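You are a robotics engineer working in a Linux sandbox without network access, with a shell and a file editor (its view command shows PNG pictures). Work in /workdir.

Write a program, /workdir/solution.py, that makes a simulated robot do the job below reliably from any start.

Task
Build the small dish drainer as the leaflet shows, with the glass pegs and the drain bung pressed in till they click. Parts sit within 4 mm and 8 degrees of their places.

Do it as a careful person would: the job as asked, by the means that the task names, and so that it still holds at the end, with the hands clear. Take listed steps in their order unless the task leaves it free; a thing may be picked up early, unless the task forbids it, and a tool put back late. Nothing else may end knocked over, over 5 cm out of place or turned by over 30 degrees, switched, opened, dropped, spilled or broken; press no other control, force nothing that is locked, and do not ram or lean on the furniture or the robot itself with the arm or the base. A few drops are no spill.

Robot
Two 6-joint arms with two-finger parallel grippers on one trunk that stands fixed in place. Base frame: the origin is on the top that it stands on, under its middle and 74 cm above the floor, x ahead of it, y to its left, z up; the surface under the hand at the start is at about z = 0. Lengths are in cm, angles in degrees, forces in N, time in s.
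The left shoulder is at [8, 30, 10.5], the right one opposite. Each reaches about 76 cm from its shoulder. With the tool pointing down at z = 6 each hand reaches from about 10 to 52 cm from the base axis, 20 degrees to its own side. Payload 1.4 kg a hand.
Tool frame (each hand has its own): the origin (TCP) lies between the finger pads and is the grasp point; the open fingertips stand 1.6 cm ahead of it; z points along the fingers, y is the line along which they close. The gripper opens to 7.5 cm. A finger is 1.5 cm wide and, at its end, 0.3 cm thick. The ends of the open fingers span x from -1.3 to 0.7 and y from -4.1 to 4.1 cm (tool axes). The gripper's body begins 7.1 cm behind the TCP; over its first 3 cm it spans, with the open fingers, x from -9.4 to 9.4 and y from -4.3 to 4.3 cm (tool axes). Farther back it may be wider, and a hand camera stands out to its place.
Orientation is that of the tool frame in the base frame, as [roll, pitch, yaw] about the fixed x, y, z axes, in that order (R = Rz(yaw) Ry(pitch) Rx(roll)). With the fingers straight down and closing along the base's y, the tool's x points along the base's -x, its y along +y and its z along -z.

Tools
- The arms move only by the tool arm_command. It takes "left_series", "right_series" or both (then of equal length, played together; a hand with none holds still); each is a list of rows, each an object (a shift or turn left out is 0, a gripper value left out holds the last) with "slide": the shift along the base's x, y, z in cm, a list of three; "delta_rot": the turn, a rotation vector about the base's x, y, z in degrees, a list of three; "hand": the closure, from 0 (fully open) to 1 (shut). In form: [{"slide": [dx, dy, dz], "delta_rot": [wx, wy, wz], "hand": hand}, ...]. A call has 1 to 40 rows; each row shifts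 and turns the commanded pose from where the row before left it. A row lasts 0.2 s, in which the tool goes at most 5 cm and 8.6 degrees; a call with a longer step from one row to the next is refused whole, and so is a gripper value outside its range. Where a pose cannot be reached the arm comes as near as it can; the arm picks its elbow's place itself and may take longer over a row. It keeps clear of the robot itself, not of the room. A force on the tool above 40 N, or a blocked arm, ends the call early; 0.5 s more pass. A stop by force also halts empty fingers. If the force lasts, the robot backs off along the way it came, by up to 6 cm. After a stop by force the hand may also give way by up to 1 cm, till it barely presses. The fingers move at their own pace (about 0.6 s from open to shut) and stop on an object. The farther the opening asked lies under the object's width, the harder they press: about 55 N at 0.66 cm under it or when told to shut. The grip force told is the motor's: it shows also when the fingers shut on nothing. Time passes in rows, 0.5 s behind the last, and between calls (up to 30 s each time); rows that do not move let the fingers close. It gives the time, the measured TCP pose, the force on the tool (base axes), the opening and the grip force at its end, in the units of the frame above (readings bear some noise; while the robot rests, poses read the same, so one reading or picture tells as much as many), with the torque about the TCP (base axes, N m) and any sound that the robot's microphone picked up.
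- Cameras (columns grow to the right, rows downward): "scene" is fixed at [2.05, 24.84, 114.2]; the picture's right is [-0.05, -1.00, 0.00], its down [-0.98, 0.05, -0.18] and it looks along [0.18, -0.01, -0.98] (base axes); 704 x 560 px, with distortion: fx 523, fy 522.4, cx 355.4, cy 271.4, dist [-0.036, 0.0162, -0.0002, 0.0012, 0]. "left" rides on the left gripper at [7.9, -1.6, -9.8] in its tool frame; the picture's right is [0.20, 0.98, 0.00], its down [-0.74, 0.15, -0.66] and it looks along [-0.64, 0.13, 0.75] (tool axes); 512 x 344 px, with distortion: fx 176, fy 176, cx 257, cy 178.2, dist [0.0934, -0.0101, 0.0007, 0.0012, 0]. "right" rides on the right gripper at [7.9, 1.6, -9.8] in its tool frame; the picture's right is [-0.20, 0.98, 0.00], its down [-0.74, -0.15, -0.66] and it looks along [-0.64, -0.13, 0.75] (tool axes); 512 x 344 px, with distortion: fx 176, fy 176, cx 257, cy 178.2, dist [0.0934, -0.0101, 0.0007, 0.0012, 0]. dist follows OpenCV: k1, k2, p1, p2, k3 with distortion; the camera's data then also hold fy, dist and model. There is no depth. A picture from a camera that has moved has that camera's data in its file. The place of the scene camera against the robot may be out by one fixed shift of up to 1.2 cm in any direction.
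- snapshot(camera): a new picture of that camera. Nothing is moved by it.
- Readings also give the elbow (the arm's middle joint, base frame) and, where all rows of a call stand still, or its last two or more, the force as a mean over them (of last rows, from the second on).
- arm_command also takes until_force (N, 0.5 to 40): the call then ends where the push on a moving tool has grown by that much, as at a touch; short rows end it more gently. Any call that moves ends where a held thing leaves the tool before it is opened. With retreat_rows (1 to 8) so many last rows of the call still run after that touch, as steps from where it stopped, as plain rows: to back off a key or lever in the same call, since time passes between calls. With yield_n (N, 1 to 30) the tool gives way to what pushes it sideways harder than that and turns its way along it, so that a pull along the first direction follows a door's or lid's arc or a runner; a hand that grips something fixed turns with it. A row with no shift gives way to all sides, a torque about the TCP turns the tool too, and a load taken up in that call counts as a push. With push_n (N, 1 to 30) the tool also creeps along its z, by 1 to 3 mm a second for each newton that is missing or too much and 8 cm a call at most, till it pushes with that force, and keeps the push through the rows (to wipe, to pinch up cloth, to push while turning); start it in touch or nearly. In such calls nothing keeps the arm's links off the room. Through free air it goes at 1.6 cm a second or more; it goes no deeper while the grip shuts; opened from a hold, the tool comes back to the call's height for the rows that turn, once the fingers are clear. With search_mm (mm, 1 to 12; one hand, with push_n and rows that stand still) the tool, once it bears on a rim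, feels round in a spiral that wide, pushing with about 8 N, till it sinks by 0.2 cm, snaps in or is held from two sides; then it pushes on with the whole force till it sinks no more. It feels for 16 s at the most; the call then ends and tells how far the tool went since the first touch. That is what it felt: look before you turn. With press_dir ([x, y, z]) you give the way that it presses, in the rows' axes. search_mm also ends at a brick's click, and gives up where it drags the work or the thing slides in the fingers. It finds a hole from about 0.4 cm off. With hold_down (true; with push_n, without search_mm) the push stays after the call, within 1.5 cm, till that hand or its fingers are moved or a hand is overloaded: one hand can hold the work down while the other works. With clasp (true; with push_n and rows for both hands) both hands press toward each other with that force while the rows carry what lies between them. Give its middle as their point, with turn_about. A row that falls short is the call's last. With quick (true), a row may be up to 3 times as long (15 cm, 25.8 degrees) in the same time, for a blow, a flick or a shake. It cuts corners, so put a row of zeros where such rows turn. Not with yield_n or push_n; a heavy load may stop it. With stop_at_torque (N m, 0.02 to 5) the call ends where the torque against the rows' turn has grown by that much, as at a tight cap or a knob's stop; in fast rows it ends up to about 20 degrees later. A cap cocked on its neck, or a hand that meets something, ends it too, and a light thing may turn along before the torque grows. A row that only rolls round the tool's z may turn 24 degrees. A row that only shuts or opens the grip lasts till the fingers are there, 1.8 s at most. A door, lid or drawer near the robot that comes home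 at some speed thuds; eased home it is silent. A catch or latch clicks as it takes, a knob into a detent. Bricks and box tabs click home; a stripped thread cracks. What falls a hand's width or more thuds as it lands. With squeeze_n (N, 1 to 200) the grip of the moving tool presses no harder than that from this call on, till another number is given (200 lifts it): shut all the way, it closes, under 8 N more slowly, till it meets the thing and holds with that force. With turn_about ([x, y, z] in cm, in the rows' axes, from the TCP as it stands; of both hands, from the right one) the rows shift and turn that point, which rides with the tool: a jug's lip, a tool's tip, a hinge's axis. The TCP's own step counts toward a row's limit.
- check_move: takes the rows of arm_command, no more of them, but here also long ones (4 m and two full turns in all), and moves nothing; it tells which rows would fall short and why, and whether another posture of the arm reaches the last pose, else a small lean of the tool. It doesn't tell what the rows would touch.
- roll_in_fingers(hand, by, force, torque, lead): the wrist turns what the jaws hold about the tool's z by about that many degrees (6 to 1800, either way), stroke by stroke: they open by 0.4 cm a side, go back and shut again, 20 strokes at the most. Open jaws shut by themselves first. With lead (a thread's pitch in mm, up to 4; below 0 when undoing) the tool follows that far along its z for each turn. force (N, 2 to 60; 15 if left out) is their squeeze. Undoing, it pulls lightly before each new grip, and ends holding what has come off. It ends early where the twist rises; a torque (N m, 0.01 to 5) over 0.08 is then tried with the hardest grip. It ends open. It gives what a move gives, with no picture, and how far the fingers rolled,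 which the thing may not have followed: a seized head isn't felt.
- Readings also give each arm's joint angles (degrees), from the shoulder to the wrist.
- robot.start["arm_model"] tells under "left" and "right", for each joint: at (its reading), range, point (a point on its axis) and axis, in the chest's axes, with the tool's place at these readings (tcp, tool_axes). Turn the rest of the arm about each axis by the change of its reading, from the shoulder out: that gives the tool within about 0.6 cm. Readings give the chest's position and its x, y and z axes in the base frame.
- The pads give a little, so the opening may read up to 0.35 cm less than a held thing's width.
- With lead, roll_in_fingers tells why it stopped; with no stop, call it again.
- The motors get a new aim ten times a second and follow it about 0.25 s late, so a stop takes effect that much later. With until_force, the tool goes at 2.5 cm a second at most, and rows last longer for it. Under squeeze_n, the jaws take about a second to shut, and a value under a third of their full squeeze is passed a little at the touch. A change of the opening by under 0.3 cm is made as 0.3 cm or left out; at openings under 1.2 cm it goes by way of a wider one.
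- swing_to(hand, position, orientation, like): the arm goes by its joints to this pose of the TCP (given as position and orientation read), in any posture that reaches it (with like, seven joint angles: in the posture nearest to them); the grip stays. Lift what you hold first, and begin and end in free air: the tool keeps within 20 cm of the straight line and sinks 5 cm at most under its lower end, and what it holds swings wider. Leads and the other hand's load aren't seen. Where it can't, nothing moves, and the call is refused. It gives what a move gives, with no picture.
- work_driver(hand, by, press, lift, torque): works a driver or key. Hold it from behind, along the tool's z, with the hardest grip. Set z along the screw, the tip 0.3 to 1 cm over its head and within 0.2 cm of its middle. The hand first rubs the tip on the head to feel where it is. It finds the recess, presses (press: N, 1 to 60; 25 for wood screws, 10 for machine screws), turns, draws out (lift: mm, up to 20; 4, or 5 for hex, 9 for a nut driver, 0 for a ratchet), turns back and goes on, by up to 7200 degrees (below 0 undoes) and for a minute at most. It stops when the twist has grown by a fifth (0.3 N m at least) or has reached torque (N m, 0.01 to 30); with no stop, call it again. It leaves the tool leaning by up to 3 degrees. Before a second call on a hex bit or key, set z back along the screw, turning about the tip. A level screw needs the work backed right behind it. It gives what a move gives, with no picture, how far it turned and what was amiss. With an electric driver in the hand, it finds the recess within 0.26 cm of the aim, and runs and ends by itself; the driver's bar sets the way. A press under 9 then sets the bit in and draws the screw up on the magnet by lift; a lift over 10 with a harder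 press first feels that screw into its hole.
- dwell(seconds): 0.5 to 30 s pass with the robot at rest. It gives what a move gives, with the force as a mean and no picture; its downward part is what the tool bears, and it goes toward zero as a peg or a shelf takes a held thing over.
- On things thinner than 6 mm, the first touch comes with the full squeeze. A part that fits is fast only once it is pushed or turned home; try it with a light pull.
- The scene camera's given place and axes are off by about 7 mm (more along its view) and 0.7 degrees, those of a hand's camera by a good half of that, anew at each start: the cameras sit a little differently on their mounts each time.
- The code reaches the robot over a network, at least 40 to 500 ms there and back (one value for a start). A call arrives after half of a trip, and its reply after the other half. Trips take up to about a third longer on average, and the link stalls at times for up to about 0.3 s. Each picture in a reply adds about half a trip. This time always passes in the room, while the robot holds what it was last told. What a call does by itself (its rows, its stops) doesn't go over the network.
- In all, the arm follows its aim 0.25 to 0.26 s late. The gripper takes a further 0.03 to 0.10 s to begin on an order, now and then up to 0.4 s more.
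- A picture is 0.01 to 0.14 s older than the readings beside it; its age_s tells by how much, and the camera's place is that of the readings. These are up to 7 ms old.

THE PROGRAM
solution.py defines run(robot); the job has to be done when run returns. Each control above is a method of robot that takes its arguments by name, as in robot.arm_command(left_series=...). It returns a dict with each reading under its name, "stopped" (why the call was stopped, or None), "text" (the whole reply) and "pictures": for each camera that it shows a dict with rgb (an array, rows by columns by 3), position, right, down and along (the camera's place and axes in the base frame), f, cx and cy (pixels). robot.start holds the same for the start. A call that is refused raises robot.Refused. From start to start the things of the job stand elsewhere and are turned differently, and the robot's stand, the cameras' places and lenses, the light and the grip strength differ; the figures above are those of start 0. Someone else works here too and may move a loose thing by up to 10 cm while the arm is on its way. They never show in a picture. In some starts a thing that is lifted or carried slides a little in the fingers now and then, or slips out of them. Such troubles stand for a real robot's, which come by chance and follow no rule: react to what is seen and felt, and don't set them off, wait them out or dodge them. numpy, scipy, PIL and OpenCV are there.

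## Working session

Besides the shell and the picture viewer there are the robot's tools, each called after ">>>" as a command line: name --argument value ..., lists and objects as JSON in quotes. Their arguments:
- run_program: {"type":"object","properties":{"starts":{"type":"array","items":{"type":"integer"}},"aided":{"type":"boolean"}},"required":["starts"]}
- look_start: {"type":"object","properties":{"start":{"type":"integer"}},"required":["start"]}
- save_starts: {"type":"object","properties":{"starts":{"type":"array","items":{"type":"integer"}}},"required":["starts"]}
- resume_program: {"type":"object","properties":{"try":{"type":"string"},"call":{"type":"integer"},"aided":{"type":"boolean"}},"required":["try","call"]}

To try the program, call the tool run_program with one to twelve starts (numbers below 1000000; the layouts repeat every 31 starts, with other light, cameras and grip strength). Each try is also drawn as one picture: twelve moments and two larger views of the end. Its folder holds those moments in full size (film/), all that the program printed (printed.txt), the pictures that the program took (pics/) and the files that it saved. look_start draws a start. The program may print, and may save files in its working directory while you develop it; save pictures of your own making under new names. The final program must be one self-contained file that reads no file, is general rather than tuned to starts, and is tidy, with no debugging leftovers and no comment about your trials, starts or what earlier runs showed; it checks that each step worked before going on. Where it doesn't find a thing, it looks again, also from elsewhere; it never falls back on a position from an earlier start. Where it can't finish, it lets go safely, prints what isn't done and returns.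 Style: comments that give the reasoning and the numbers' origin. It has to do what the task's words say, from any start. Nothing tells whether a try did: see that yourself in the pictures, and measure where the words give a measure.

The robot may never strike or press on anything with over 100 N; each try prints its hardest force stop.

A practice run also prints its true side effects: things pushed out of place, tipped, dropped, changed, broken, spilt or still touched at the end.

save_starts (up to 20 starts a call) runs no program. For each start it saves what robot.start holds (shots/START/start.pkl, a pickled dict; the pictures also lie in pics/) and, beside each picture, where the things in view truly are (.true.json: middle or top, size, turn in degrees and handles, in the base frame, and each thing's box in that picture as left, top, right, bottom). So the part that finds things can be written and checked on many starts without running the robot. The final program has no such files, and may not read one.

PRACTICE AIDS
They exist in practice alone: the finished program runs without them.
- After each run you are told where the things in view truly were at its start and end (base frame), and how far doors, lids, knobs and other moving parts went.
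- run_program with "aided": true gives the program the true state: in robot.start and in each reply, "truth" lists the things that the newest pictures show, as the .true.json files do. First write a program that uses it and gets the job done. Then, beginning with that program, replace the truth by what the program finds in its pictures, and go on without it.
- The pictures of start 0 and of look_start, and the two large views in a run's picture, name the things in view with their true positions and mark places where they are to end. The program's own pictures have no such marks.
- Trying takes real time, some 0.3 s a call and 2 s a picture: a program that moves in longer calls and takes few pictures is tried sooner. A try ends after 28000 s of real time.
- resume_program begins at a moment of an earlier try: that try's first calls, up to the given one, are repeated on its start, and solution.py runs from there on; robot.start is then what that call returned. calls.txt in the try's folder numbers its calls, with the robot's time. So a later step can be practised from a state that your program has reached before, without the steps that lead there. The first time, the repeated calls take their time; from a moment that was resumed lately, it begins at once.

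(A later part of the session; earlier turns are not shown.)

>>> run_program --starts '[1000,1001,1002,1003,1004,1005,1006,1007,1008,1009,1010,1011]'

```text
start 1000: the program ran to its end; ended at 1217 s after 519 calls; force stops 0; side effects: none; picture: runs/029_start1000/film.png
truly, at the start (base frame, cm): drainer base middle [25.7, 32.0, 1.2], turned -91.0 degrees; drainer rail middle [43.9, 47.7, 0.9], turned -93.0 degrees; drainer rail middle [43.5, 17.3, 0.9], turned -91.0 degrees; plate hoop middle [8.2, 60.1, 5.1], turned 18.0 degrees; plate hoop middle [11.4, 61.1, 5.1], turned 18.0 degrees; plate hoop middle [14.7, 62.2, 5.1], turned 18.0 degrees; plate hoop middle [17.9, 63.2, 5.1], turned 18.0 degrees; plate hoop middle [21.1, 64.2, 5.1], turned 18.0 degrees; plate hoop middle [24.4, 65.3, 5.1], turned 18.0 degrees; plate hoop middle [27.6, 66.3, 5.1], turned 18.0 degrees; cutlery cup middle [19.8, 6.0, 4.3], turned -81.0 degrees; cup divider middle [28.0, -6.9, 5.7], turned -99.0 degrees; glass peg middle [31.2, 5.9, 5.6], turned -75.0 degrees; glass peg middle [36.6, 7.4, 5.6], turned -75.0 degrees; glass peg middle [32.7, 0.5, 5.6], turned -75.0 degrees; glass peg middle [38.1, 2.0, 5.6], turned -75.0 degrees
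truly, at the end (base frame, cm): drainer base middle [25.8, 32.0, 1.2], turned -91.0 degrees; drainer rail middle [34.8, 36.3, 1.7], turned -91.0 degrees; drainer rail middle [25.8, 36.5, 1.7], turned 89.0 degrees; plate hoop middle [30.0, 26.1, 5.5], turned -91.0 degrees; plate hoop middle [30.1, 29.6, 5.5], turned -91.0 degrees; plate hoop middle [30.2, 33.0, 5.5], turned -91.0 degrees; plate hoop middle [30.3, 36.4, 5.5], turned -91.0 degrees; plate hoop middle [30.3, 39.8, 5.5], turned -91.0 degrees; plate hoop middle [30.5, 43.2, 5.5], turned -91.0 degrees; plate hoop middle [30.5, 46.6, 5.5], turned -91.0 degrees; cutlery cup middle [29.8, 16.9, 5.1], turned -91.0 degrees; cup divider middle [29.9, 16.9, 6.5], turned -91.0 degrees; glass peg middle [18.1, 25.1, 6.1], turned -2.0 degrees; drain bung middle [18.0, 17.2, 2.2], turned -128.0 degrees; seal ring middle [18.0, -43.0, 1.0], turned -90.0 degrees; seal ring middle [18.0, -52.0, 1.0], turned -90.0 degrees
All parts are in their seats.

start 1001: the program ran to its end; ended at 1065 s after 495 calls; force stops 0; side effects: none; picture: runs/029_start1001/film.png
truly, at the start (base frame, cm): drainer base middle [28.2, 31.1, 1.2], turned -89.0 degrees; drainer rail middle [44.2, 48.9, 0.9], turned -91.0 degrees; drainer rail middle [44.1, 17.4, 0.9], turned -89.0 degrees; plate hoop middle [14.3, 60.4, 5.1], turned -1.0 degrees; plate hoop middle [17.7, 60.4, 5.1], turned -1.0 degrees; plate hoop middle [21.1, 60.3, 5.1], turned -1.0 degrees; plate hoop middle [24.5, 60.2, 5.1], turned -1.0 degrees; plate hoop middle [27.9, 60.2, 5.1], turned -1.0 degrees; plate hoop middle [31.3, 60.1, 5.1], turned -1.0 degrees; plate hoop middle [34.7, 60.0, 5.1], turned -1.0 degrees; cutlery cup middle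 [17.8, 5.3, 4.3], turned -96.0 degrees; cup divider middle [35.6, -6.3, 5.7], turned -63.0 degrees; glass peg middle [32.7, 6.6, 5.6], turned -83.0 degrees; glass peg middle [38.2, 7.3, 5.6], turned -83.0 degrees; glass peg middle [33.4, 1.1, 5.6], turned -83.0 degrees; glass peg middle [38.9, 1.8, 5.6], turned -83.0 degrees
truly, at the end (base frame, cm): drainer base middle [28.2, 31.1, 1.2], turned -89.0 degrees; drainer rail middle [37.0, 35.9, 1.7], turned -89.0 degrees; drainer rail middle [28.0, 35.6, 1.7], turned 91.0 degrees; plate hoop middle [32.7, 25.5, 5.5], turned -88.0 degrees; plate hoop middle [32.7, 29.0, 5.5], turned -89.0 degrees; plate hoop middle [32.6, 32.4, 5.5], turned -89.0 degrees; plate hoop middle [32.5, 35.5, 5.5], turned -89.0 degrees; plate hoop middle [32.4, 39.2, 5.5], turned -89.0 degrees; plate hoop middle [32.3, 42.5, 5.5], turned -88.0 degrees; plate hoop middle [32.2, 45.9, 5.5], turned -88.0 degrees; cutlery cup middle [33.0, 16.3, 5.1], turned -89.0 degrees; cup divider middle [33.0, 16.3, 6.5], turned -89.0 degrees; glass peg middle [20.7, 31.4, 6.1], turned -39.0 degrees; glass peg middle [20.5, 38.9, 6.1], turned 1.0 degrees; glass peg middle [20.9, 23.9, 6.1], turned -121.0 degrees; drain bung middle [21.0, 15.9, 2.2], turned -108.0 degrees
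All parts are in their seats.

start 1002: the program ran to its end; ended at 1072 s after 528 calls; force stops 0; side effects: none; picture: runs/029_start1002/film.png
truly, at the start (base frame, cm): drainer base middle [25.4, 33.1, 1.2], turned -86.0 degrees; drainer rail middle [45.5, 46.6, 0.9], turned -91.0 degrees; drainer rail middle [44.0, 17.0, 0.9], turned -90.0 degrees; plate hoop middle [8.8, 66.6, 5.1], turned -14.0 degrees; plate hoop middle [12.1, 65.7, 5.1], turned -14.0 degrees; plate hoop middle [15.4, 64.9, 5.1], turned -14.0 degrees; plate hoop middle [18.7, 64.1, 5.1], turned -14.0 degrees; plate hoop middle [22.0, 63.3, 5.1], turned -14.0 degrees; plate hoop middle [25.3, 62.4, 5.1], turned -14.0 degrees; plate hoop middle [28.6, 61.6, 5.1], turned -14.0 degrees; cutlery cup middle [17.1, 6.7, 4.3], turned -77.0 degrees; cup divider middle [29.1, -7.0, 5.7], turned -87.0 degrees; glass peg middle [33.3, 6.0, 5.6], turned -90.0 degrees; glass peg middle [38.9, 5.9, 5.6], turned -90.0 degrees; glass peg middle [33.2, 0.4, 5.6], turned -90.0 degrees; glass peg middle [38.8, 0.3, 5.6], turned -90.0 degrees
truly, at the end (base frame, cm): drainer base middle [25.4, 33.1, 1.2], turned -86.0 degrees; drainer rail middle [34.0, 38.2, 1.7], turned 94.0 degrees; drainer rail middle [25.0, 37.6, 1.7], turned -86.0 degrees; plate hoop middle [30.2, 27.8, 5.5], turned -86.0 degrees; plate hoop middle [30.0, 31.2, 5.5], turned -86.0 degrees; plate hoop middle [29.7, 34.6, 5.5], turned -86.0 degrees; plate hoop middle [29.5, 37.9, 5.5], turned -86.0 degrees; plate hoop middle [29.3, 41.3, 5.5], turned -87.0 degrees; plate hoop middle [29.1, 44.7, 5.5], turned -86.0 degrees; plate hoop middle [28.9, 48.1, 5.5], turned -86.0 degrees; cutlery cup middle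 [30.9, 18.5, 5.1], turned -86.0 degrees; cup divider middle [30.8, 18.5, 6.5], turned -86.0 degrees; glass peg middle [16.9, 48.1, 6.1], turned -16.0 degrees; glass peg middle [17.9, 33.1, 6.1], turned -37.0 degrees; glass peg middle [17.4, 40.6, 6.1], turned 4.0 degrees; glass peg middle [18.4, 25.6, 6.1], turned -17.0 degrees
All parts are in their seats.

start 1003: the program ran to its end; ended at 1146 s after 492 calls; force stops 0; side effects: none; picture: runs/029_start1003/film.png
truly, at the start (base frame, cm): drainer base middle [25.6, 36.1, 1.2], turned -89.0 degrees; drainer rail middle [41.4, 53.0, 0.9], turned -92.0 degrees; drainer rail middle [41.2, 16.1, 0.9], turned -91.0 degrees; plate hoop middle [15.5, 65.5, 5.1], turned -3.0 degrees; plate hoop middle [18.9, 65.3, 5.1], turned -3.0 degrees; plate hoop middle [22.3, 65.1, 5.1], turned -3.0 degrees; plate hoop middle [25.6, 64.9, 5.1], turned -3.0 degrees; plate hoop middle [29.0, 64.7, 5.1], turned -3.0 degrees; plate hoop middle [32.4, 64.5, 5.1], turned -3.0 degrees; plate hoop middle [35.8, 64.3, 5.1], turned -3.0 degrees; cutlery cup middle [21.4, 5.3, 4.3], turned -92.0 degrees; cup divider middle [29.5, -3.2, 5.7], turned -92.0 degrees; glass peg middle [30.7, 11.2, 5.6], turned -90.0 degrees; glass peg middle [36.3, 11.2, 5.6], turned -90.0 degrees; glass peg middle [30.6, 5.6, 5.6], turned -90.0 degrees; glass peg middle [36.2, 5.6, 5.6], turned -90.0 degrees
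truly, at the end (base frame, cm): drainer base middle [25.6, 36.1, 1.2], turned -89.0 degrees; drainer rail middle [34.5, 40.7, 1.7], turned -89.0 degrees; drainer rail middle [25.5, 40.6, 1.7], turned 91.0 degrees; plate hoop middle [30.1, 30.5, 5.5], turned -89.0 degrees; plate hoop middle [30.1, 33.9, 5.5], turned -89.0 degrees; plate hoop middle [30.0, 37.2, 5.5], turned -89.0 degrees; plate hoop middle [30.0, 40.7, 5.5], turned -89.0 degrees; plate hoop middle [29.9, 47.7, 5.5], turned -89.0 degrees; cutlery cup middle [30.3, 21.2, 5.1], turned -89.0 degrees; cup divider middle [30.4, 21.2, 6.5], turned -89.0 degrees; glass peg middle [18.0, 44.0, 6.1], turned -28.0 degrees; glass peg middle [18.3, 29.0, 6.1], turned -49.0 degrees; glass peg middle [17.9, 51.5, 6.1], turned 31.0 degrees; drain bung middle [18.4, 21.0, 2.2], turned -158.0 degrees; seal ring middle [18.0, -52.0, 1.0], turned -90.0 degrees; seal ring middle [18.0, -43.0, 1.0], turned -90.0 degrees
Starting over: the cup is not at its place.
All parts are in their seats.

start 1004: the program ran to its end; ended at 1028 s after 488 calls; force stops 0; side effects: none; picture: runs/029_start1004/film.png
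truly, at the start (base frame, cm): drainer base middle [26.8, 27.1, 1.2], turned -95.0 degrees; drainer rail middle [44.8, 45.1, 0.9], turned -90.0 degrees; drainer rail middle [44.0, 12.0, 0.9], turned -90.0 degrees; plate hoop middle [19.3, 60.7, 5.1], turned -3.0 degrees; plate hoop middle [22.7, 60.6, 5.1], turned -3.0 degrees; plate hoop middle [26.0, 60.4, 5.1], turned -3.0 degrees; plate hoop middle [29.4, 60.3, 5.1], turned -3.0 degrees; plate hoop middle [32.8, 60.1, 5.1], turned -3.0 degrees; plate hoop middle [36.2, 59.9, 5.1], turned -3.0 degrees; plate hoop middle [39.6, 59.8, 5.1], turned -3.0 degrees; cutlery cup middle [17.8, 1.2, 4.3], turned -90.0 degrees; cup divider middle [24.8, -6.7, 5.7], turned -86.0 degrees; glass peg middle [31.4, -3.1, 5.6], turned -59.0 degrees; glass peg middle [36.2, -0.2, 5.6], turned -59.0 degrees; glass peg middle [34.3, -7.9, 5.6], turned -59.0 degrees; glass peg middle [39.0, -5.0, 5.6], turned -59.0 degrees
truly, at the end (base frame, cm): drainer base middle [26.8, 27.1, 1.2], turned -95.0 degrees; drainer rail middle [36.1, 30.7, 1.7], turned -95.0 degrees; drainer rail middle [27.2, 31.6, 1.7], turned 85.0 degrees; plate hoop middle [30.7, 21.2, 5.5], turned -95.0 degrees; plate hoop middle [31.0, 24.6, 5.5], turned -95.0 degrees; plate hoop middle [31.3, 27.8, 5.5], turned -95.0 degrees; plate hoop middle [31.6, 31.2, 5.5], turned -95.0 degrees; plate hoop middle [31.9, 34.5, 5.5], turned -95.0 degrees; plate hoop middle [32.2, 38.0, 5.5], turned -95.0 degrees; plate hoop middle [32.5, 41.3, 5.5], turned -95.0 degrees; cutlery cup middle [29.9, 11.7, 5.1], turned -96.0 degrees; cup divider middle [29.9, 11.7, 6.5], turned -96.0 degrees; glass peg middle [20.7, 43.2, 6.1], turned 35.0 degrees; glass peg middle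 [19.4, 28.3, 6.1], turned 34.0 degrees; glass peg middle [20.1, 35.7, 6.1], turned 54.0 degrees; glass peg middle [18.7, 20.8, 6.1], turned -4.0 degrees
All parts are in their seats.

start 1005: the program ran to its end; ended at 1010 s after 481 calls; force stops 0; side effects: none; picture: runs/029_start1005/film.png
truly, at the start (base frame, cm): drainer base middle [26.0, 31.2, 1.2], turned -89.0 degrees; drainer rail middle [41.8, 50.8, 0.9], turned -94.0 degrees; drainer rail middle [42.8, 19.3, 0.9], turned -86.0 degrees; plate hoop middle [10.7, 60.5, 5.1], turned 7.0 degrees; plate hoop middle [14.1, 60.9, 5.1], turned 7.0 degrees; plate hoop middle [17.5, 61.3, 5.1], turned 7.0 degrees; plate hoop middle [20.9, 61.7, 5.1], turned 7.0 degrees; plate hoop middle [24.2, 62.1, 5.1], turned 7.0 degrees; plate hoop middle [27.6, 62.5, 5.1], turned 7.0 degrees; cutlery cup middle [16.9, 4.4, 4.3], turned -92.0 degrees; cup divider middle [28.1, -7.0, 5.7], turned -75.0 degrees; glass peg middle [31.1, 7.1, 5.6], turned -85.0 degrees; glass peg middle [36.7, 7.5, 5.6], turned -85.0 degrees; glass peg middle [31.5, 1.5, 5.6], turned -85.0 degrees; glass peg middle [37.1, 2.0, 5.6], turned -85.0 degrees; drain bung middle [21.5, -6.1, 1.3], turned -65.0 degrees
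truly, at the end (base frame, cm): drainer base middle [26.0, 31.3, 1.2], turned -89.0 degrees; drainer rail middle [34.9, 35.9, 1.7], turned -89.0 degrees; drainer rail middle [25.9, 35.8, 1.7], turned 91.0 degrees; plate hoop middle [30.4, 25.6, 5.5], turned -89.0 degrees; plate hoop middle [30.4, 29.1, 5.5], turned -89.0 degrees; plate hoop middle [30.4, 32.3, 5.5], turned -89.0 degrees; plate hoop middle [30.3, 35.8, 5.5], turned -89.0 degrees; plate hoop middle [30.4, 39.0, 5.5], turned -89.0 degrees; plate hoop middle [30.3, 42.4, 5.5], turned -89.0 degrees; plate hoop middle [30.3, 46.0, 5.5], turned -89.0 degrees; cutlery cup middle [30.6, 16.4, 5.1], turned -89.0 degrees; cup divider middle [30.6, 16.4, 6.5], turned -89.0 degrees; glass peg middle [18.3, 46.7, 6.1], turned -19.0 degrees; glass peg middle [18.5, 31.7, 6.1], turned -40.0 degrees; glass peg middle [18.4, 39.2, 6.1], turned 0.0 degrees; glass peg middle [18.5, 24.2, 6.1], turned -21.0 degrees
All parts are in their seats.

start 1006: the program ran to its end; ended at 984 s after 498 calls; force stops 0; side effects: none; picture: runs/029_start1006/film.png
truly, at the start (base frame, cm): drainer base middle [27.3, 31.4, 1.2], turned -87.0 degrees; drainer rail middle [44.1, 50.3, 0.9], turned -90.0 degrees; drainer rail middle [44.0, 13.0, 0.9], turned -92.0 degrees; plate hoop middle [16.8, 65.8, 5.1], turned -8.0 degrees; plate hoop middle [20.2, 65.3, 5.1], turned -8.0 degrees; plate hoop middle [23.6, 64.8, 5.1], turned -8.0 degrees; plate hoop middle [26.9, 64.3, 5.1], turned -8.0 degrees; plate hoop middle [30.3, 63.8, 5.1], turned -8.0 degrees; plate hoop middle [33.7, 63.4, 5.1], turned -8.0 degrees; plate hoop middle [37.0, 62.9, 5.1], turned -8.0 degrees; cutlery cup middle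 [23.7, 4.4, 4.3], turned -95.0 degrees; cup divider middle [23.9, -4.3, 5.7], turned -103.0 degrees; glass peg middle [32.9, 2.8, 5.6], turned -87.0 degrees; glass peg middle [38.5, 3.1, 5.6], turned -87.0 degrees; glass peg middle [33.2, -2.8, 5.6], turned -87.0 degrees; glass peg middle [38.8, -2.5, 5.6], turned -87.0 degrees
truly, at the end (base frame, cm): drainer base middle [27.4, 31.4, 1.2], turned -87.0 degrees; drainer rail middle [36.1, 36.3, 1.7], turned -87.0 degrees; drainer rail middle [27.1, 35.9, 1.7], turned 93.0 degrees; plate hoop middle [32.1, 25.9, 5.5], turned -87.0 degrees; plate hoop middle [31.9, 29.3, 5.5], turned -87.0 degrees; plate hoop middle [31.7, 32.7, 5.5], turned -87.0 degrees; plate hoop middle [31.6, 36.1, 5.5], turned -87.0 degrees; cutlery cup middle [32.7, 16.7, 5.1], turned -87.0 degrees; cup divider middle [32.7, 16.7, 6.5], turned -88.0 degrees; glass peg middle [19.1, 46.5, 6.1], turned 23.0 degrees; glass peg middle [19.5, 39.0, 6.1], turned -38.0 degrees; glass peg middle [20.2, 24.0, 6.1], turned -118.0 degrees; drain bung middle [20.7, 16.1, 2.1], turned 145.0 degrees; seal ring middle [18.0, -43.0, 1.0], turned -90.0 degrees; seal ring middle [18.0, -52.0, 1.0], turned -90.0 degrees; seal rest middle [18.0, -43.0, 0.4], turned -90.0 degrees
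Starting over: the rail has been moved.
Starting over: the fingers could not be brought over the peg.
All parts are in their seats.

start 1007: the program ran to its end; ended at 987 s after 492 calls; force stops 0; side effects: none; picture: runs/029_start1007/film.png
truly, at the start (base frame, cm): drainer base middle [28.3, 34.0, 1.2], turned -91.0 degrees; drainer rail middle [44.0, 48.0, 0.9], turned -90.0 degrees; drainer rail middle [44.0, 17.0, 0.9], turned -90.0 degrees; plate hoop middle [6.9, 66.9, 5.1], turned -13.0 degrees; plate hoop middle [10.2, 66.2, 5.1], turned -13.0 degrees; plate hoop middle [13.5, 65.4, 5.1], turned -13.0 degrees; plate hoop middle [16.8, 64.7, 5.1], turned -13.0 degrees; plate hoop middle [20.1, 64.0, 5.1], turned -13.0 degrees; plate hoop middle [23.5, 63.2, 5.1], turned -13.0 degrees; plate hoop middle [26.8, 62.5, 5.1], turned -13.0 degrees; cutlery cup middle [18.0, 8.3, 4.3], turned -92.0 degrees; cup divider middle [28.6, -8.0, 5.7], turned -106.0 degrees; glass peg middle [31.6, 5.7, 5.6], turned -71.0 degrees; glass peg middle [36.9, 7.5, 5.6], turned -71.0 degrees; glass peg middle [33.4, 0.4, 5.6], turned -71.0 degrees; glass peg middle [38.7, 2.2, 5.6], turned -71.0 degrees
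truly, at the end (base frame, cm): drainer base middle [28.3, 34.0, 1.2], turned -91.0 degrees; drainer rail middle [37.3, 38.4, 1.7], turned -91.0 degrees; drainer rail middle [28.3, 38.5, 1.7], turned 89.0 degrees; plate hoop middle [32.7, 28.3, 5.5], turned -91.0 degrees; plate hoop middle [32.7, 31.7, 5.5], turned -91.0 degrees; plate hoop middle [32.7, 35.1, 5.5], turned -91.0 degrees; plate hoop middle [32.8, 38.5, 5.5], turned -91.0 degrees; plate hoop middle [32.8, 41.9, 5.5], turned -91.0 degrees; plate hoop middle [32.9, 45.0, 5.5], turned -91.0 degrees; plate hoop middle [32.9, 48.7, 5.5], turned -91.0 degrees; cutlery cup middle [32.5, 19.0, 5.1], turned -91.0 degrees; cup divider middle [32.6, 19.0, 6.5], turned -91.0 degrees; glass peg middle [20.8, 34.6, 6.1], turned -21.0 degrees; glass peg middle [20.9, 42.1, 6.1], turned 0.0 degrees; glass peg middle [20.7, 27.1, 6.1], turned -100.0 degrees; drain bung middle [20.5, 19.0, 2.1], turned 176.0 degrees
All parts are in their seats.

start 1008: the program ran to its end; ended at 2932 s after 1333 calls; force stops 0; side effects: none; picture: runs/029_start1008/film.png
truly, at the start (base frame, cm): drainer base middle [27.4, 7.6, 1.2], turned -91.0 degrees; drainer rail middle [49.0, 23.0, 0.9], turned -90.0 degrees; drainer rail middle [47.3, -6.5, 0.9], turned -88.0 degrees; plate hoop middle [24.0, 37.2, 5.1], turned 8.0 degrees; plate hoop middle [27.3, 37.7, 5.1], turned 8.0 degrees; plate hoop middle [30.7, 38.2, 5.1], turned 8.0 degrees; plate hoop middle [34.1, 38.7, 5.1], turned 8.0 degrees; plate hoop middle [37.4, 39.2, 5.1], turned 8.0 degrees; plate hoop middle [40.8, 39.7, 5.1], turned 8.0 degrees; plate hoop middle [44.2, 40.1, 5.1], turned 8.0 degrees; cutlery cup middle [22.6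, -19.8, 4.3], turned -88.0 degrees; cup divider middle [32.8, -32.4, 5.7], turned -90.0 degrees; glass peg middle [36.0, -16.6, 5.6], turned -89.0 degrees; glass peg middle [41.6, -16.5, 5.6], turned -89.0 degrees; glass peg middle [36.1, -22.2, 5.6], turned -89.0 degrees; glass peg middle [41.7, -22.1, 5.6], turned -89.0 degrees
truly, at the end (base frame, cm): drainer base middle [27.4, 7.6, 1.2], turned -91.0 degrees; drainer rail middle [36.4, 12.0, 1.7], turned -91.0 degrees; drainer rail middle [27.4, 12.1, 1.7], turned -91.0 degrees; plate hoop middle [31.8, 5.3, 5.5], turned -90.0 degrees; plate hoop middle [31.8, 8.6, 5.5], turned -90.0 degrees; plate hoop middle [31.1, 24.1, 4.5], turned 0.0 degrees; plate hoop middle [31.8, 12.3, 5.5], turned -90.0 degrees; plate hoop middle [31.9, 15.4, 5.5], turned -90.0 degrees; plate hoop middle [31.9, 18.8, 5.5], turned -90.0 degrees; plate hoop middle [31.9, 22.0, 5.5], turned -90.0 degrees; cutlery cup middle [31.6, -7.5, 5.1], turned -91.0 degrees; cup divider middle [31.6, -7.5, 6.5], turned 89.0 degrees; glass peg middle [20.0, 23.2, 6.1], turned -40.0 degrees; glass peg middle [19.9, 8.2, 6.1], turned -40.0 degrees; glass peg middle [20.0, 15.7, 6.1], turned -40.0 degrees; glass peg middle [19.8, 0.7, 6.1], turned -40.0 degrees
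Starting over: the hoop slipped out of the fingers.
Starting over: the hoop was wedged, and had to be dragged clear.
Starting over: the hoop was wedged, and had to be dragged clear.
Starting over: the hoop was not between the fingers, which shut to 0.0 cm.
Starting over: the hoop was wedged, and had to be dragged clear.
Starting over: the hoop was not between the fingers, which shut to 0.0 cm.
Leaving it for now: neither arm can take the hoop as it lies.
Starting over: the hoop was wedged, and had to be dragged clear.
Starting over: the hoop was wedged, and had to be dragged clear.
Starting over: the hoop was wedged, and had to be dragged clear.
Leaving it for now: neither arm can take the hoop as it lies.
Starting over: the hoop was wedged, and had to be dragged clear.
Starting over: the hoop was wedged, and had to be dragged clear.
Starting over: the hoop was wedged, and had to be dragged clear.
Leaving it for now: neither arm can take the hoop as it lies.
Starting over: the hoop was wedged, and had to be dragged clear.
Starting over: the hoop was wedged, and had to be dragged clear.
Starting over: the hoop was wedged, and had to be dragged clear.
Leaving it for now: neither arm can take the hoop as it lies.
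Not done: hoop.

start 1009: the program ran to its end; ended at 1114 s after 520 calls; force stops 0; side effects: none; picture: runs/029_start1009/film.png
truly, at the start (base frame, cm): drainer base middle [27.1, 32.7, 1.2], turned -94.0 degrees; drainer rail middle [43.2, 47.3, 0.9], turned -89.0 degrees; drainer rail middle [45.9, 17.3, 0.9], turned -91.0 degrees; plate hoop middle [6.2, 61.5, 5.1], turned 12.0 degrees; plate hoop middle [9.5, 62.2, 5.1], turned 12.0 degrees; plate hoop middle [12.9, 62.9, 5.1], turned 12.0 degrees; plate hoop middle [16.2, 63.6, 5.1], turned 12.0 degrees; plate hoop middle [19.5, 64.2, 5.1], turned 12.0 degrees; plate hoop middle [22.9, 64.9, 5.1], turned 12.0 degrees; plate hoop middle [26.2, 65.6, 5.1], turned 12.0 degrees; cutlery cup middle [19.6, 5.1, 4.3], turned -81.0 degrees; cup divider middle [24.1, -5.9, 5.7], turned -105.0 degrees; glass peg middle [32.9, 5.7, 5.6], turned -106.0 degrees; glass peg middle [38.3, 4.2, 5.6], turned -106.0 degrees; glass peg middle [31.4, 0.4, 5.6], turned -106.0 degrees; glass peg middle [36.8, -1.2, 5.6], turned -106.0 degrees
truly, at the end (base frame, cm): drainer base middle [27.1, 32.7, 1.2], turned -94.0 degrees; drainer rail middle [36.3, 36.6, 1.7], turned -94.0 degrees; drainer rail middle [27.3, 37.1, 1.7], turned 86.0 degrees; plate hoop middle [31.1, 26.9, 5.5], turned -93.0 degrees; plate hoop middle [31.3, 30.3, 5.5], turned -93.0 degrees; plate hoop middle [31.6, 33.2, 5.5], turned -93.0 degrees; plate hoop middle [31.8, 36.9, 5.5], turned -93.0 degrees; plate hoop middle [32.0, 40.0, 5.5], turned -93.0 degrees; plate hoop middle [32.2, 43.6, 5.5], turned -94.0 degrees; plate hoop middle [32.5, 47.2, 5.5], turned -93.0 degrees; cutlery cup middle [30.5, 17.4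, 5.1], turned -94.0 degrees; cup divider middle [30.5, 17.4, 6.5], turned -94.0 degrees; glass peg middle [19.1, 26.2, 6.1], turned -133.0 degrees; glass peg middle [19.6, 33.6, 6.1], turned -94.0 degrees; drain bung middle [18.6, 18.2, 2.2], turned -140.0 degrees; seal ring middle [18.0, -52.0, 1.0], turned -90.0 degrees
Starting over: the base is not at its place.
Starting over: the base is not at its place.
All parts are in their seats.

start 1010: the program ran to its end; ended at 1043 s after 525 calls; force stops 0; side effects: none; picture: runs/029_start1010/film.png
truly, at the start (base frame, cm): drainer base middle [27.3, 33.2, 1.2], turned -86.0 degrees; drainer rail middle [43.7, 48.3, 0.9], turned -89.0 degrees; drainer rail middle [43.8, 12.2, 0.9], turned -91.0 degrees; plate hoop middle [14.2, 65.6, 5.1], turned 5.0 degrees; plate hoop middle [17.6, 65.9, 5.1], turned 5.0 degrees; plate hoop middle [21.0, 66.1, 5.1], turned 5.0 degrees; plate hoop middle [24.4, 66.4, 5.1], turned 5.0 degrees; plate hoop middle [27.8, 66.7, 5.1], turned 5.0 degrees; plate hoop middle [31.2, 67.0, 5.1], turned 5.0 degrees; plate hoop middle [34.6, 67.3, 5.1], turned 5.0 degrees; cutlery cup middle [19.5, 6.8, 4.3], turned -95.0 degrees; cup divider middle [25.3, -2.5, 5.7], turned -86.0 degrees; glass peg middle [31.8, 4.3, 5.6], turned -90.0 degrees; glass peg middle [37.4, 4.3, 5.6], turned -90.0 degrees; glass peg middle [31.8, -1.3, 5.6], turned -90.0 degrees; glass peg middle [37.4, -1.3, 5.6], turned -90.0 degrees
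truly, at the end (base frame, cm): drainer base middle [27.3, 33.2, 1.2], turned -86.0 degrees; drainer rail middle [35.9, 38.2, 1.7], turned -86.0 degrees; drainer rail middle [26.9, 37.6, 1.7], turned 94.0 degrees; plate hoop middle [32.1, 27.7, 5.5], turned -86.0 degrees; plate hoop middle [31.9, 31.1, 5.5], turned -86.0 degrees; plate hoop middle [31.6, 34.6, 5.5], turned -86.0 degrees; plate hoop middle [31.4, 37.9, 5.5], turned -86.0 degrees; plate hoop middle [31.1, 41.3, 5.5], turned -86.0 degrees; plate hoop middle [30.9, 44.7, 5.5], turned -86.0 degrees; plate hoop middle [30.7, 48.1, 5.5], turned -86.0 degrees; cutlery cup middle [32.8, 18.5, 5.1], turned -87.0 degrees; cup divider middle [32.8, 18.6, 6.5], turned -87.0 degrees; glass peg middle [20.3, 25.7, 6.1], turned -125.0 degrees; glass peg middle [18.7, 48.1, 6.1], turned -26.0 degrees; glass peg middle [19.7, 33.1, 6.1], turned -47.0 degrees; drain bung middle [20.8, 17.6, 2.1], turned -118.0 degrees
Starting over: the base is not at its place.
All parts are in their seats.

start 1011: the program ran to its end; ended at 1187 s after 518 calls; force stops 0; side effects: none; picture: runs/029_start1011/film.png
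truly, at the start (base frame, cm): drainer base middle [27.4, 33.4, 1.2], turned -93.0 degrees; drainer rail middle [44.0, 48.0, 0.9], turned -90.0 degrees; drainer rail middle [44.2, 19.0, 0.9], turned -90.0 degrees; plate hoop middle [11.3, 64.6, 5.1], turned 9.0 degrees; plate hoop middle [14.6, 65.1, 5.1], turned 9.0 degrees; plate hoop middle [18.0, 65.7, 5.1], turned 9.0 degrees; plate hoop middle [21.3, 66.2, 5.1], turned 9.0 degrees; plate hoop middle [24.7, 66.8, 5.1], turned 9.0 degrees; plate hoop middle [28.1, 67.3, 5.1], turned 9.0 degrees; plate hoop middle [31.4, 67.9, 5.1], turned 9.0 degrees; cutlery cup middle [23.6, 4.7, 4.3], turned -86.0 degrees; cup divider middle [26.0, -7.1, 5.7], turned -80.0 degrees; glass peg middle [33.8, 6.2, 5.6], turned -97.0 degrees; glass peg middle [39.4, 5.5, 5.6], turned -97.0 degrees; glass peg middle [33.1, 0.6, 5.6], turned -97.0 degrees; glass peg middle [38.7, -0.1, 5.6], turned -97.0 degrees
truly, at the end (base frame, cm): drainer base middle [27.4, 33.4, 1.2], turned -93.0 degrees; drainer rail middle [36.6, 37.4, 1.7], turned -93.0 degrees; drainer rail middle [27.6, 37.9, 1.7], turned 87.0 degrees; plate hoop middle [31.4, 27.4, 5.5], turned -93.0 degrees; plate hoop middle [31.6, 30.9, 5.5], turned -94.0 degrees; plate hoop middle [31.8, 34.3, 5.5], turned -93.0 degrees; plate hoop middle [32.1, 37.7, 5.5], turned -94.0 degrees; plate hoop middle [32.3, 41.0, 5.5], turned -94.0 degrees; plate hoop middle [32.5, 44.6, 5.5], turned -93.0 degrees; cutlery cup middle [31.0, 18.3, 5.1], turned 87.0 degrees; cup divider middle [31.0, 18.3, 6.5], turned -93.0 degrees; glass peg middle [20.3, 41.8, 6.1], turned 47.0 degrees; glass peg middle [19.5, 26.8, 6.1], turned -13.0 degrees; glass peg middle [20.8, 49.3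, 6.1], turned -13.0 degrees; drain bung middle [19.0, 18.9, 2.2], turned -174.0 degrees; seal ring middle [18.0, -43.0, 1.0], turned -90.0 degrees
Starting over: the rail is not at its place.
All parts are in their seats.
```

```bash
cd /workdir; ls runs/029_start1000 runs/029_start1000/film; cmp solution.py runs/029_start1000/solution.py && echo same; for d in runs/029_*; do stat -c '%y %n' $d/film.png; done; head -c 600 runs/029_start1000/calls.txt
```

```text
runs/029_start1000:
calls.txt
film
film.png
pics
printed.txt
solution.py

runs/029_start1000/film:
00_0s.png
01_40s.png
02_87s.png
03_133s.png
04_196s.png
05_278s.png
06_433s.png
07_602s.png
08_786s.png
09_924s.png
10_1083s.png
11_1217s.png
same
1970-01-01 00:00:00.000000000 +0000 runs/029_start1000/film.png
1970-01-01 00:00:00.000000000 +0000 runs/029_start1001/film.png
1970-01-01 00:00:00.000000000 +0000 runs/029_start1002/film.png
1970-01-01 00:00:00.000000000 +0000 runs/029_start1003/film.png
1970-01-01 00:00:00.000000000 +0000 runs/029_start1004/film.png
1970-01-01 00:00:00.000000000 +0000 runs/029_start1005/film.png
1970-01-01 00:00:00.000000000 +0000 runs/029_start1006/film.png
1970-01-01 00:00:00.000000000 +0000 runs/029_start1007/film.png
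1970-01-01 00:00:00.000000000 +0000 runs/029_start1008/film.png
1970-01-01 00:00:00.000000000 +0000 runs/029_start1009/film.png
1970-01-01 00:00:00.000000000 +0000 runs/029_start1010/film.png
1970-01-01 00:00:00.000000000 +0000 runs/029_start1011/film.png
1 4.7 s arm_command
2 5.1 s snapshot
3 9.4 s arm_command
4 9.8 s snapshot
5 12.6 s arm_command
6 13.0 s snapshot
7 17.6 s arm_command
8 17.9 s snapshot
9 25.5 s arm_command
10 25.9 s snapshot
11 30.9 s arm_command
12 31.2 s snapshot
13 35.4 s arm_command
14 35.8 s snapshot
15 39.9 s arm_command
16 40.3 s snapshot
17 44.9 s arm_command
18 45.3 s snapshot
19 48.5 s arm_command
20 48.9 s snapshot
21 51.9 s arm_command
22 52.2 s snapshot
23 64.4 s check_move
24 64.8 s check_move
25 73.7 s arm_command
26 75.8 s arm_command
27 76.1 s snapshot
28 77.9 s arm_command
29 81.0 s arm_command
30 81.4 s sna
```

View /workdir/runs/029_start1008/film.png

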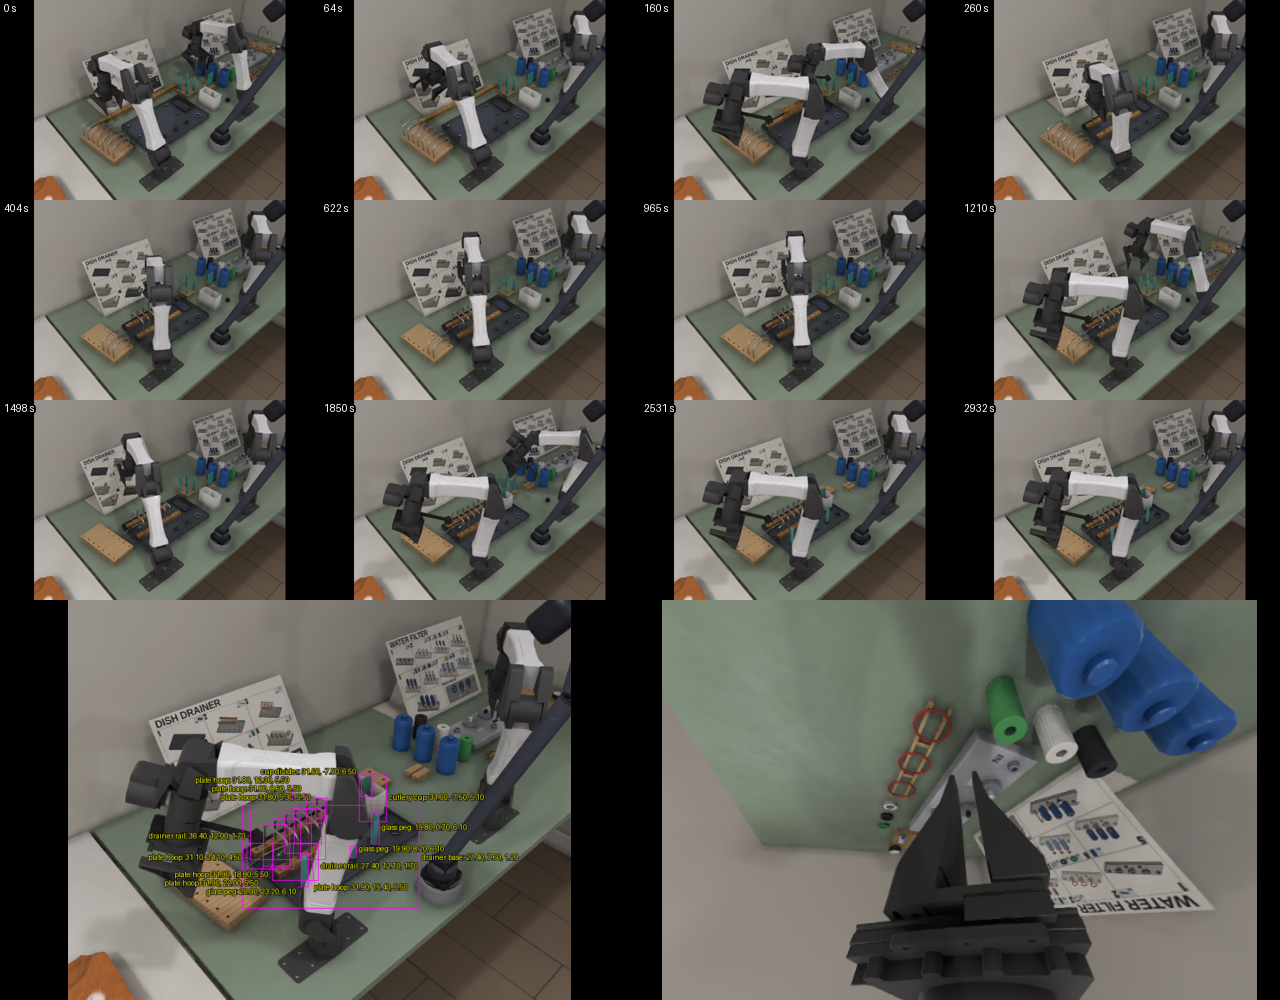

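```bash
cd /workdir
python3 - <<'E'
import cv2,glob,numpy as np
ims=[]
for d in sorted(glob.glob('runs/029_*')):
    f=sorted(glob.glob(d+'/film/*'))[-1];im=cv2.imread(f)
    im=cv2.resize(im,None,fx=1,fy=1);cv2.putText(im,d[-4:],(5,20),0,.7,(0,255,255),2);ims.append(im)
print(ims[0].shape)
ims=[cv2.resize(i,(500,398),interpolation=cv2.INTER_AREA) for i in ims]
cv2.imwrite('v/m.png',np.vstack([np.hstack(ims[k:k+4]) for k in (0,4,8)]))
E
ls runs/029_start1000/pics | tail -4; ls runs/029_start1000/pics | wc -l
```

```text
(400, 640, 3)
563_left.json
563_left.png
565_left.json
565_left.png
248
```

View /workdir/v/m.png

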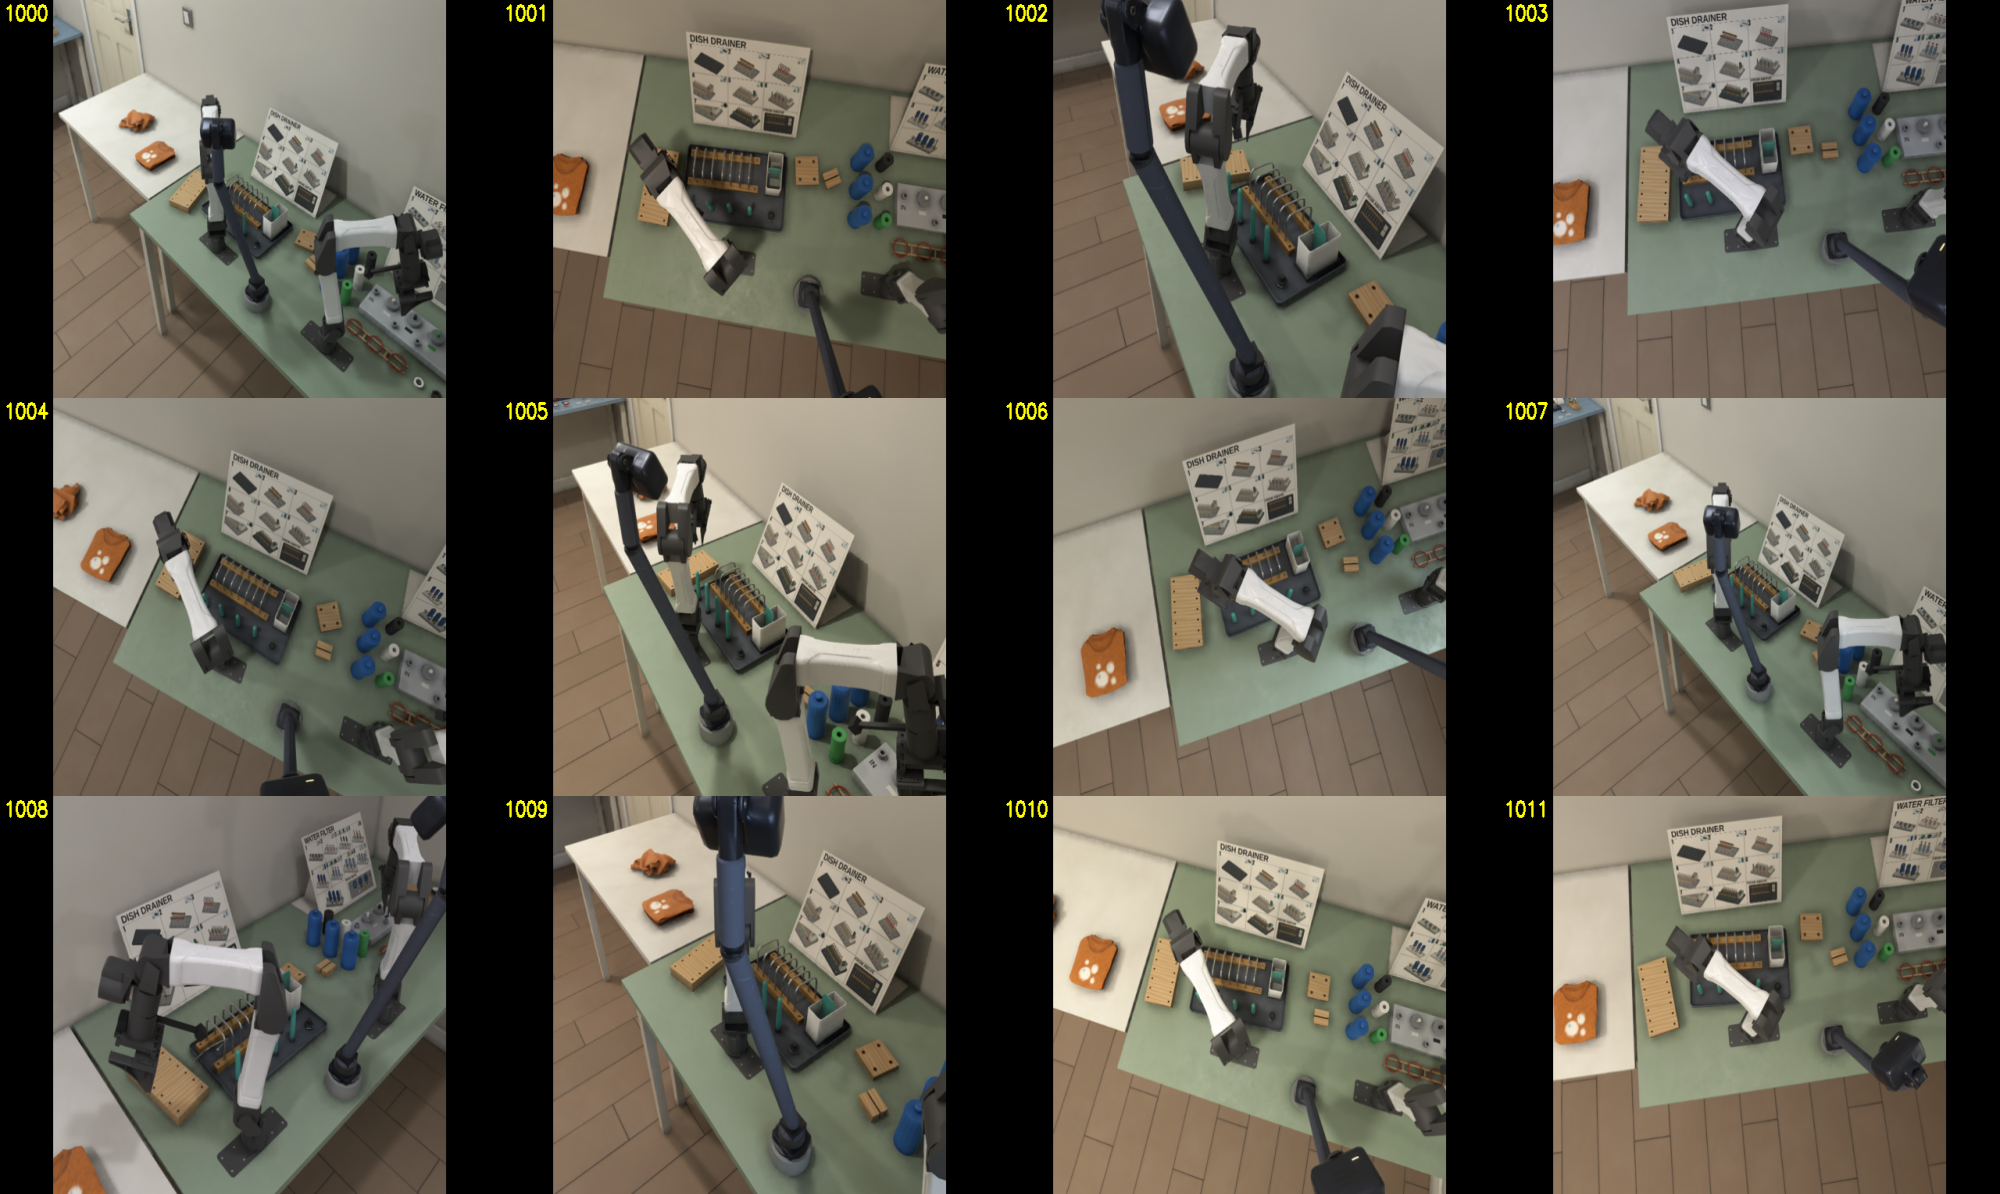

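```bash
cd /workdir; cat > meas.py <<'E'
import numpy as np,sys
# lines: start bx by yaw | x y z x y z ...   (true middles at the end)
S=[(-4.5,y,1.7) for y in (0,9)]+[(-4.5+3.4*k,4.5,5.5) for k in range(-3,4)]+[(15,4.5,5.1),(15,4.5,6.5),(15,-7.5,2.15)]+[(x,-7.5,6.1) for x in (-15.5,-8,-.5,7)]
S=np.array(S)
for l in sys.stdin:
    if not l.strip(): continue
    h,p=l.split('|');n,bx,by,yaw=map(float,h.split());P=np.array(p.split(),float).reshape(-1,3)
    best=None
    for a in np.radians(yaw+np.linspace(-.5,.5,11)):     # the turn is told in whole degrees
        R=np.array([[np.cos(a),-np.sin(a),0],[np.sin(a),np.cos(a),0],[0,0,1]])
        d=np.linalg.norm(((P-(bx,by,0))@R)[:,None]-S,axis=2).min(1)
        if best is None or (d**2).sum()<(best**2).sum(): best=d
    print(int(n),len(P),'listed, worst %.2f cm'%best.max(),'at z',P[best.argmax(),2])
E
python3 meas.py <<'E'
1000 25.8 32.0 -91 | 34.8 36.3 1.7 25.8 36.5 1.7 30.0 26.1 5.5 30.1 29.6 5.5 30.2 33.0 5.5 30.3 36.4 5.5 30.3 39.8 5.5 30.5 43.2 5.5 30.5 46.6 5.5 29.8 16.9 5.1 29.9 16.9 6.5 18.1 25.1 6.1 18.0 17.2 2.2
1001 28.2 31.1 -89 | 37.0 35.9 1.7 28.0 35.6 1.7 32.7 25.5 5.5 32.7 29.0 5.5 32.6 32.4 5.5 32.5 35.5 5.5 32.4 39.2 5.5 32.3 42.5 5.5 32.2 45.9 5.5 33.0 16.3 5.1 33.0 16.3 6.5 20.7 31.4 6.1 20.5 38.9 6.1 20.9 23.9 6.1 21.0 15.9 2.2
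1002 25.4 33.1 -86 | 34.0 38.2 1.7 25.0 37.6 1.7 30.2 27.8 5.5 30.0 31.2 5.5 29.7 34.6 5.5 29.5 37.9 5.5 29.3 41.3 5.5 29.1 44.7 5.5 28.9 48.1 5.5 30.9 18.5 5.1 30.8 18.5 6.5 16.9 48.1 6.1 17.9 33.1 6.1 17.4 40.6 6.1 18.4 25.6 6.1
1003 25.6 36.1 -89 | 34.5 40.7 1.7 25.5 40.6 1.7 30.1 30.5 5.5 30.1 33.9 5.5 30.0 37.2 5.5 30.0 40.7 5.5 29.9 47.7 5.5 30.3 21.2 5.1 30.4 21.2 6.5 18.0 44.0 6.1 18.3 29.0 6.1 17.9 51.5 6.1 18.4 21.0 2.2
1004 26.8 27.1 -95 | 36.1 30.7 1.7 27.2 31.6 1.7 30.7 21.2 5.5 31.0 24.6 5.5 31.3 27.8 5.5 31.6 31.2 5.5 31.9 34.5 5.5 32.2 38.0 5.5 32.5 41.3 5.5 29.9 11.7 5.1 29.9 11.7 6.5 20.7 43.2 6.1 19.4 28.3 6.1 20.1 35.7 6.1 18.7 20.8 6.1
1005 26.0 31.3 -89 | 34.9 35.9 1.7 25.9 35.8 1.7 30.4 25.6 5.5 30.4 29.1 5.5 30.4 32.3 5.5 30.3 35.8 5.5 30.4 39.0 5.5 30.3 42.4 5.5 30.3 46.0 5.5 30.6 16.4 5.1 30.6 16.4 6.5 18.3 46.7 6.1 18.5 31.7 6.1 18.4 39.2 6.1 18.5 24.2 6.1
1006 27.4 31.4 -87 | 36.1 36.3 1.7 27.1 35.9 1.7 32.1 25.9 5.5 31.9 29.3 5.5 31.7 32.7 5.5 31.6 36.1 5.5 32.7 16.7 5.1 32.7 16.7 6.5 19.1 46.5 6.1 19.5 39.0 6.1 20.2 24.0 6.1 20.7 16.1 2.1
1007 28.3 34.0 -91 | 37.3 38.4 1.7 28.3 38.5 1.7 32.7 28.3 5.5 32.7 31.7 5.5 32.7 35.1 5.5 32.8 38.5 5.5 32.8 41.9 5.5 32.9 45.0 5.5 32.9 48.7 5.5 32.5 19.0 5.1 32.6 19.0 6.5 20.8 34.6 6.1 20.9 42.1 6.1 20.7 27.1 6.1 20.5 19.0 2.1
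1009 27.1 32.7 -94 | 36.3 36.6 1.7 27.3 37.1 1.7 31.1 26.9 5.5 31.3 30.3 5.5 31.6 33.2 5.5 31.8 36.9 5.5 32.0 40.0 5.5 32.2 43.6 5.5 32.5 47.2 5.5 30.5 17.4 5.1 30.5 17.4 6.5 19.1 26.2 6.1 19.6 33.6 6.1 18.6 18.2 2.2
1010 27.3 33.2 -86 | 35.9 38.2 1.7 26.9 37.6 1.7 32.1 27.7 5.5 31.9 31.1 5.5 31.6 34.6 5.5 31.4 37.9 5.5 31.1 41.3 5.5 30.9 44.7 5.5 30.7 48.1 5.5 32.8 18.5 5.1 32.8 18.6 6.5 20.3 25.7 6.1 18.7 48.1 6.1 19.7 33.1 6.1 20.8 17.6 2.1
1011 27.4 33.4 -93 | 36.6 37.4 1.7 27.6 37.9 1.7 31.4 27.4 5.5 31.6 30.9 5.5 31.8 34.3 5.5 32.1 37.7 5.5 32.3 41.0 5.5 32.5 44.6 5.5 31.0 18.3 5.1 31.0 18.3 6.5 20.3 41.8 6.1 19.5 26.8 6.1 20.8 49.3 6.1 19.0 18.9 2.2
E
cat > lastpics.py <<'E'
import cv2,glob,sys,numpy as np
ims=[]
for d in sorted(glob.glob(f'runs/{sys.argv[1]}_*')):
    f=sorted(glob.glob(d+'/pics/*.png'),key=lambda s:int(s.split('/')[-1].split('_')[0]))[int(sys.argv[2])];im=cv2.imread(f)[:250]
    im=(255*(im/255.)**.7).astype(np.uint8);cv2.putText(im,d.split('start')[1],(5,20),0,.7,(0,255,255),2);ims.append(im)
while len(ims)%3: ims.append(0*ims[0])
cv2.imwrite('v/m.png',np.vstack([np.hstack(ims[k:k+3]) for k in range(0,len(ims),3)]))
E
python3 lastpics.py 029 -1
```

```text
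1000 13 listed, worst 0.20 cm at z 5.5
1001 15 listed, worst 0.23 cm at z 5.5
1002 15 listed, worst 0.15 cm at z 5.5
1003 13 listed, worst 0.22 cm at z 5.5
1004 15 listed, worst 0.21 cm at z 5.5
1005 15 listed, worst 0.26 cm at z 5.5
1006 12 listed, worst 0.14 cm at z 5.5
1007 15 listed, worst 0.25 cm at z 5.5
1009 14 listed, worst 0.31 cm at z 5.5
1010 15 listed, worst 0.17 cm at z 5.5
1011 14 listed, worst 0.18 cm at z 5.5
```

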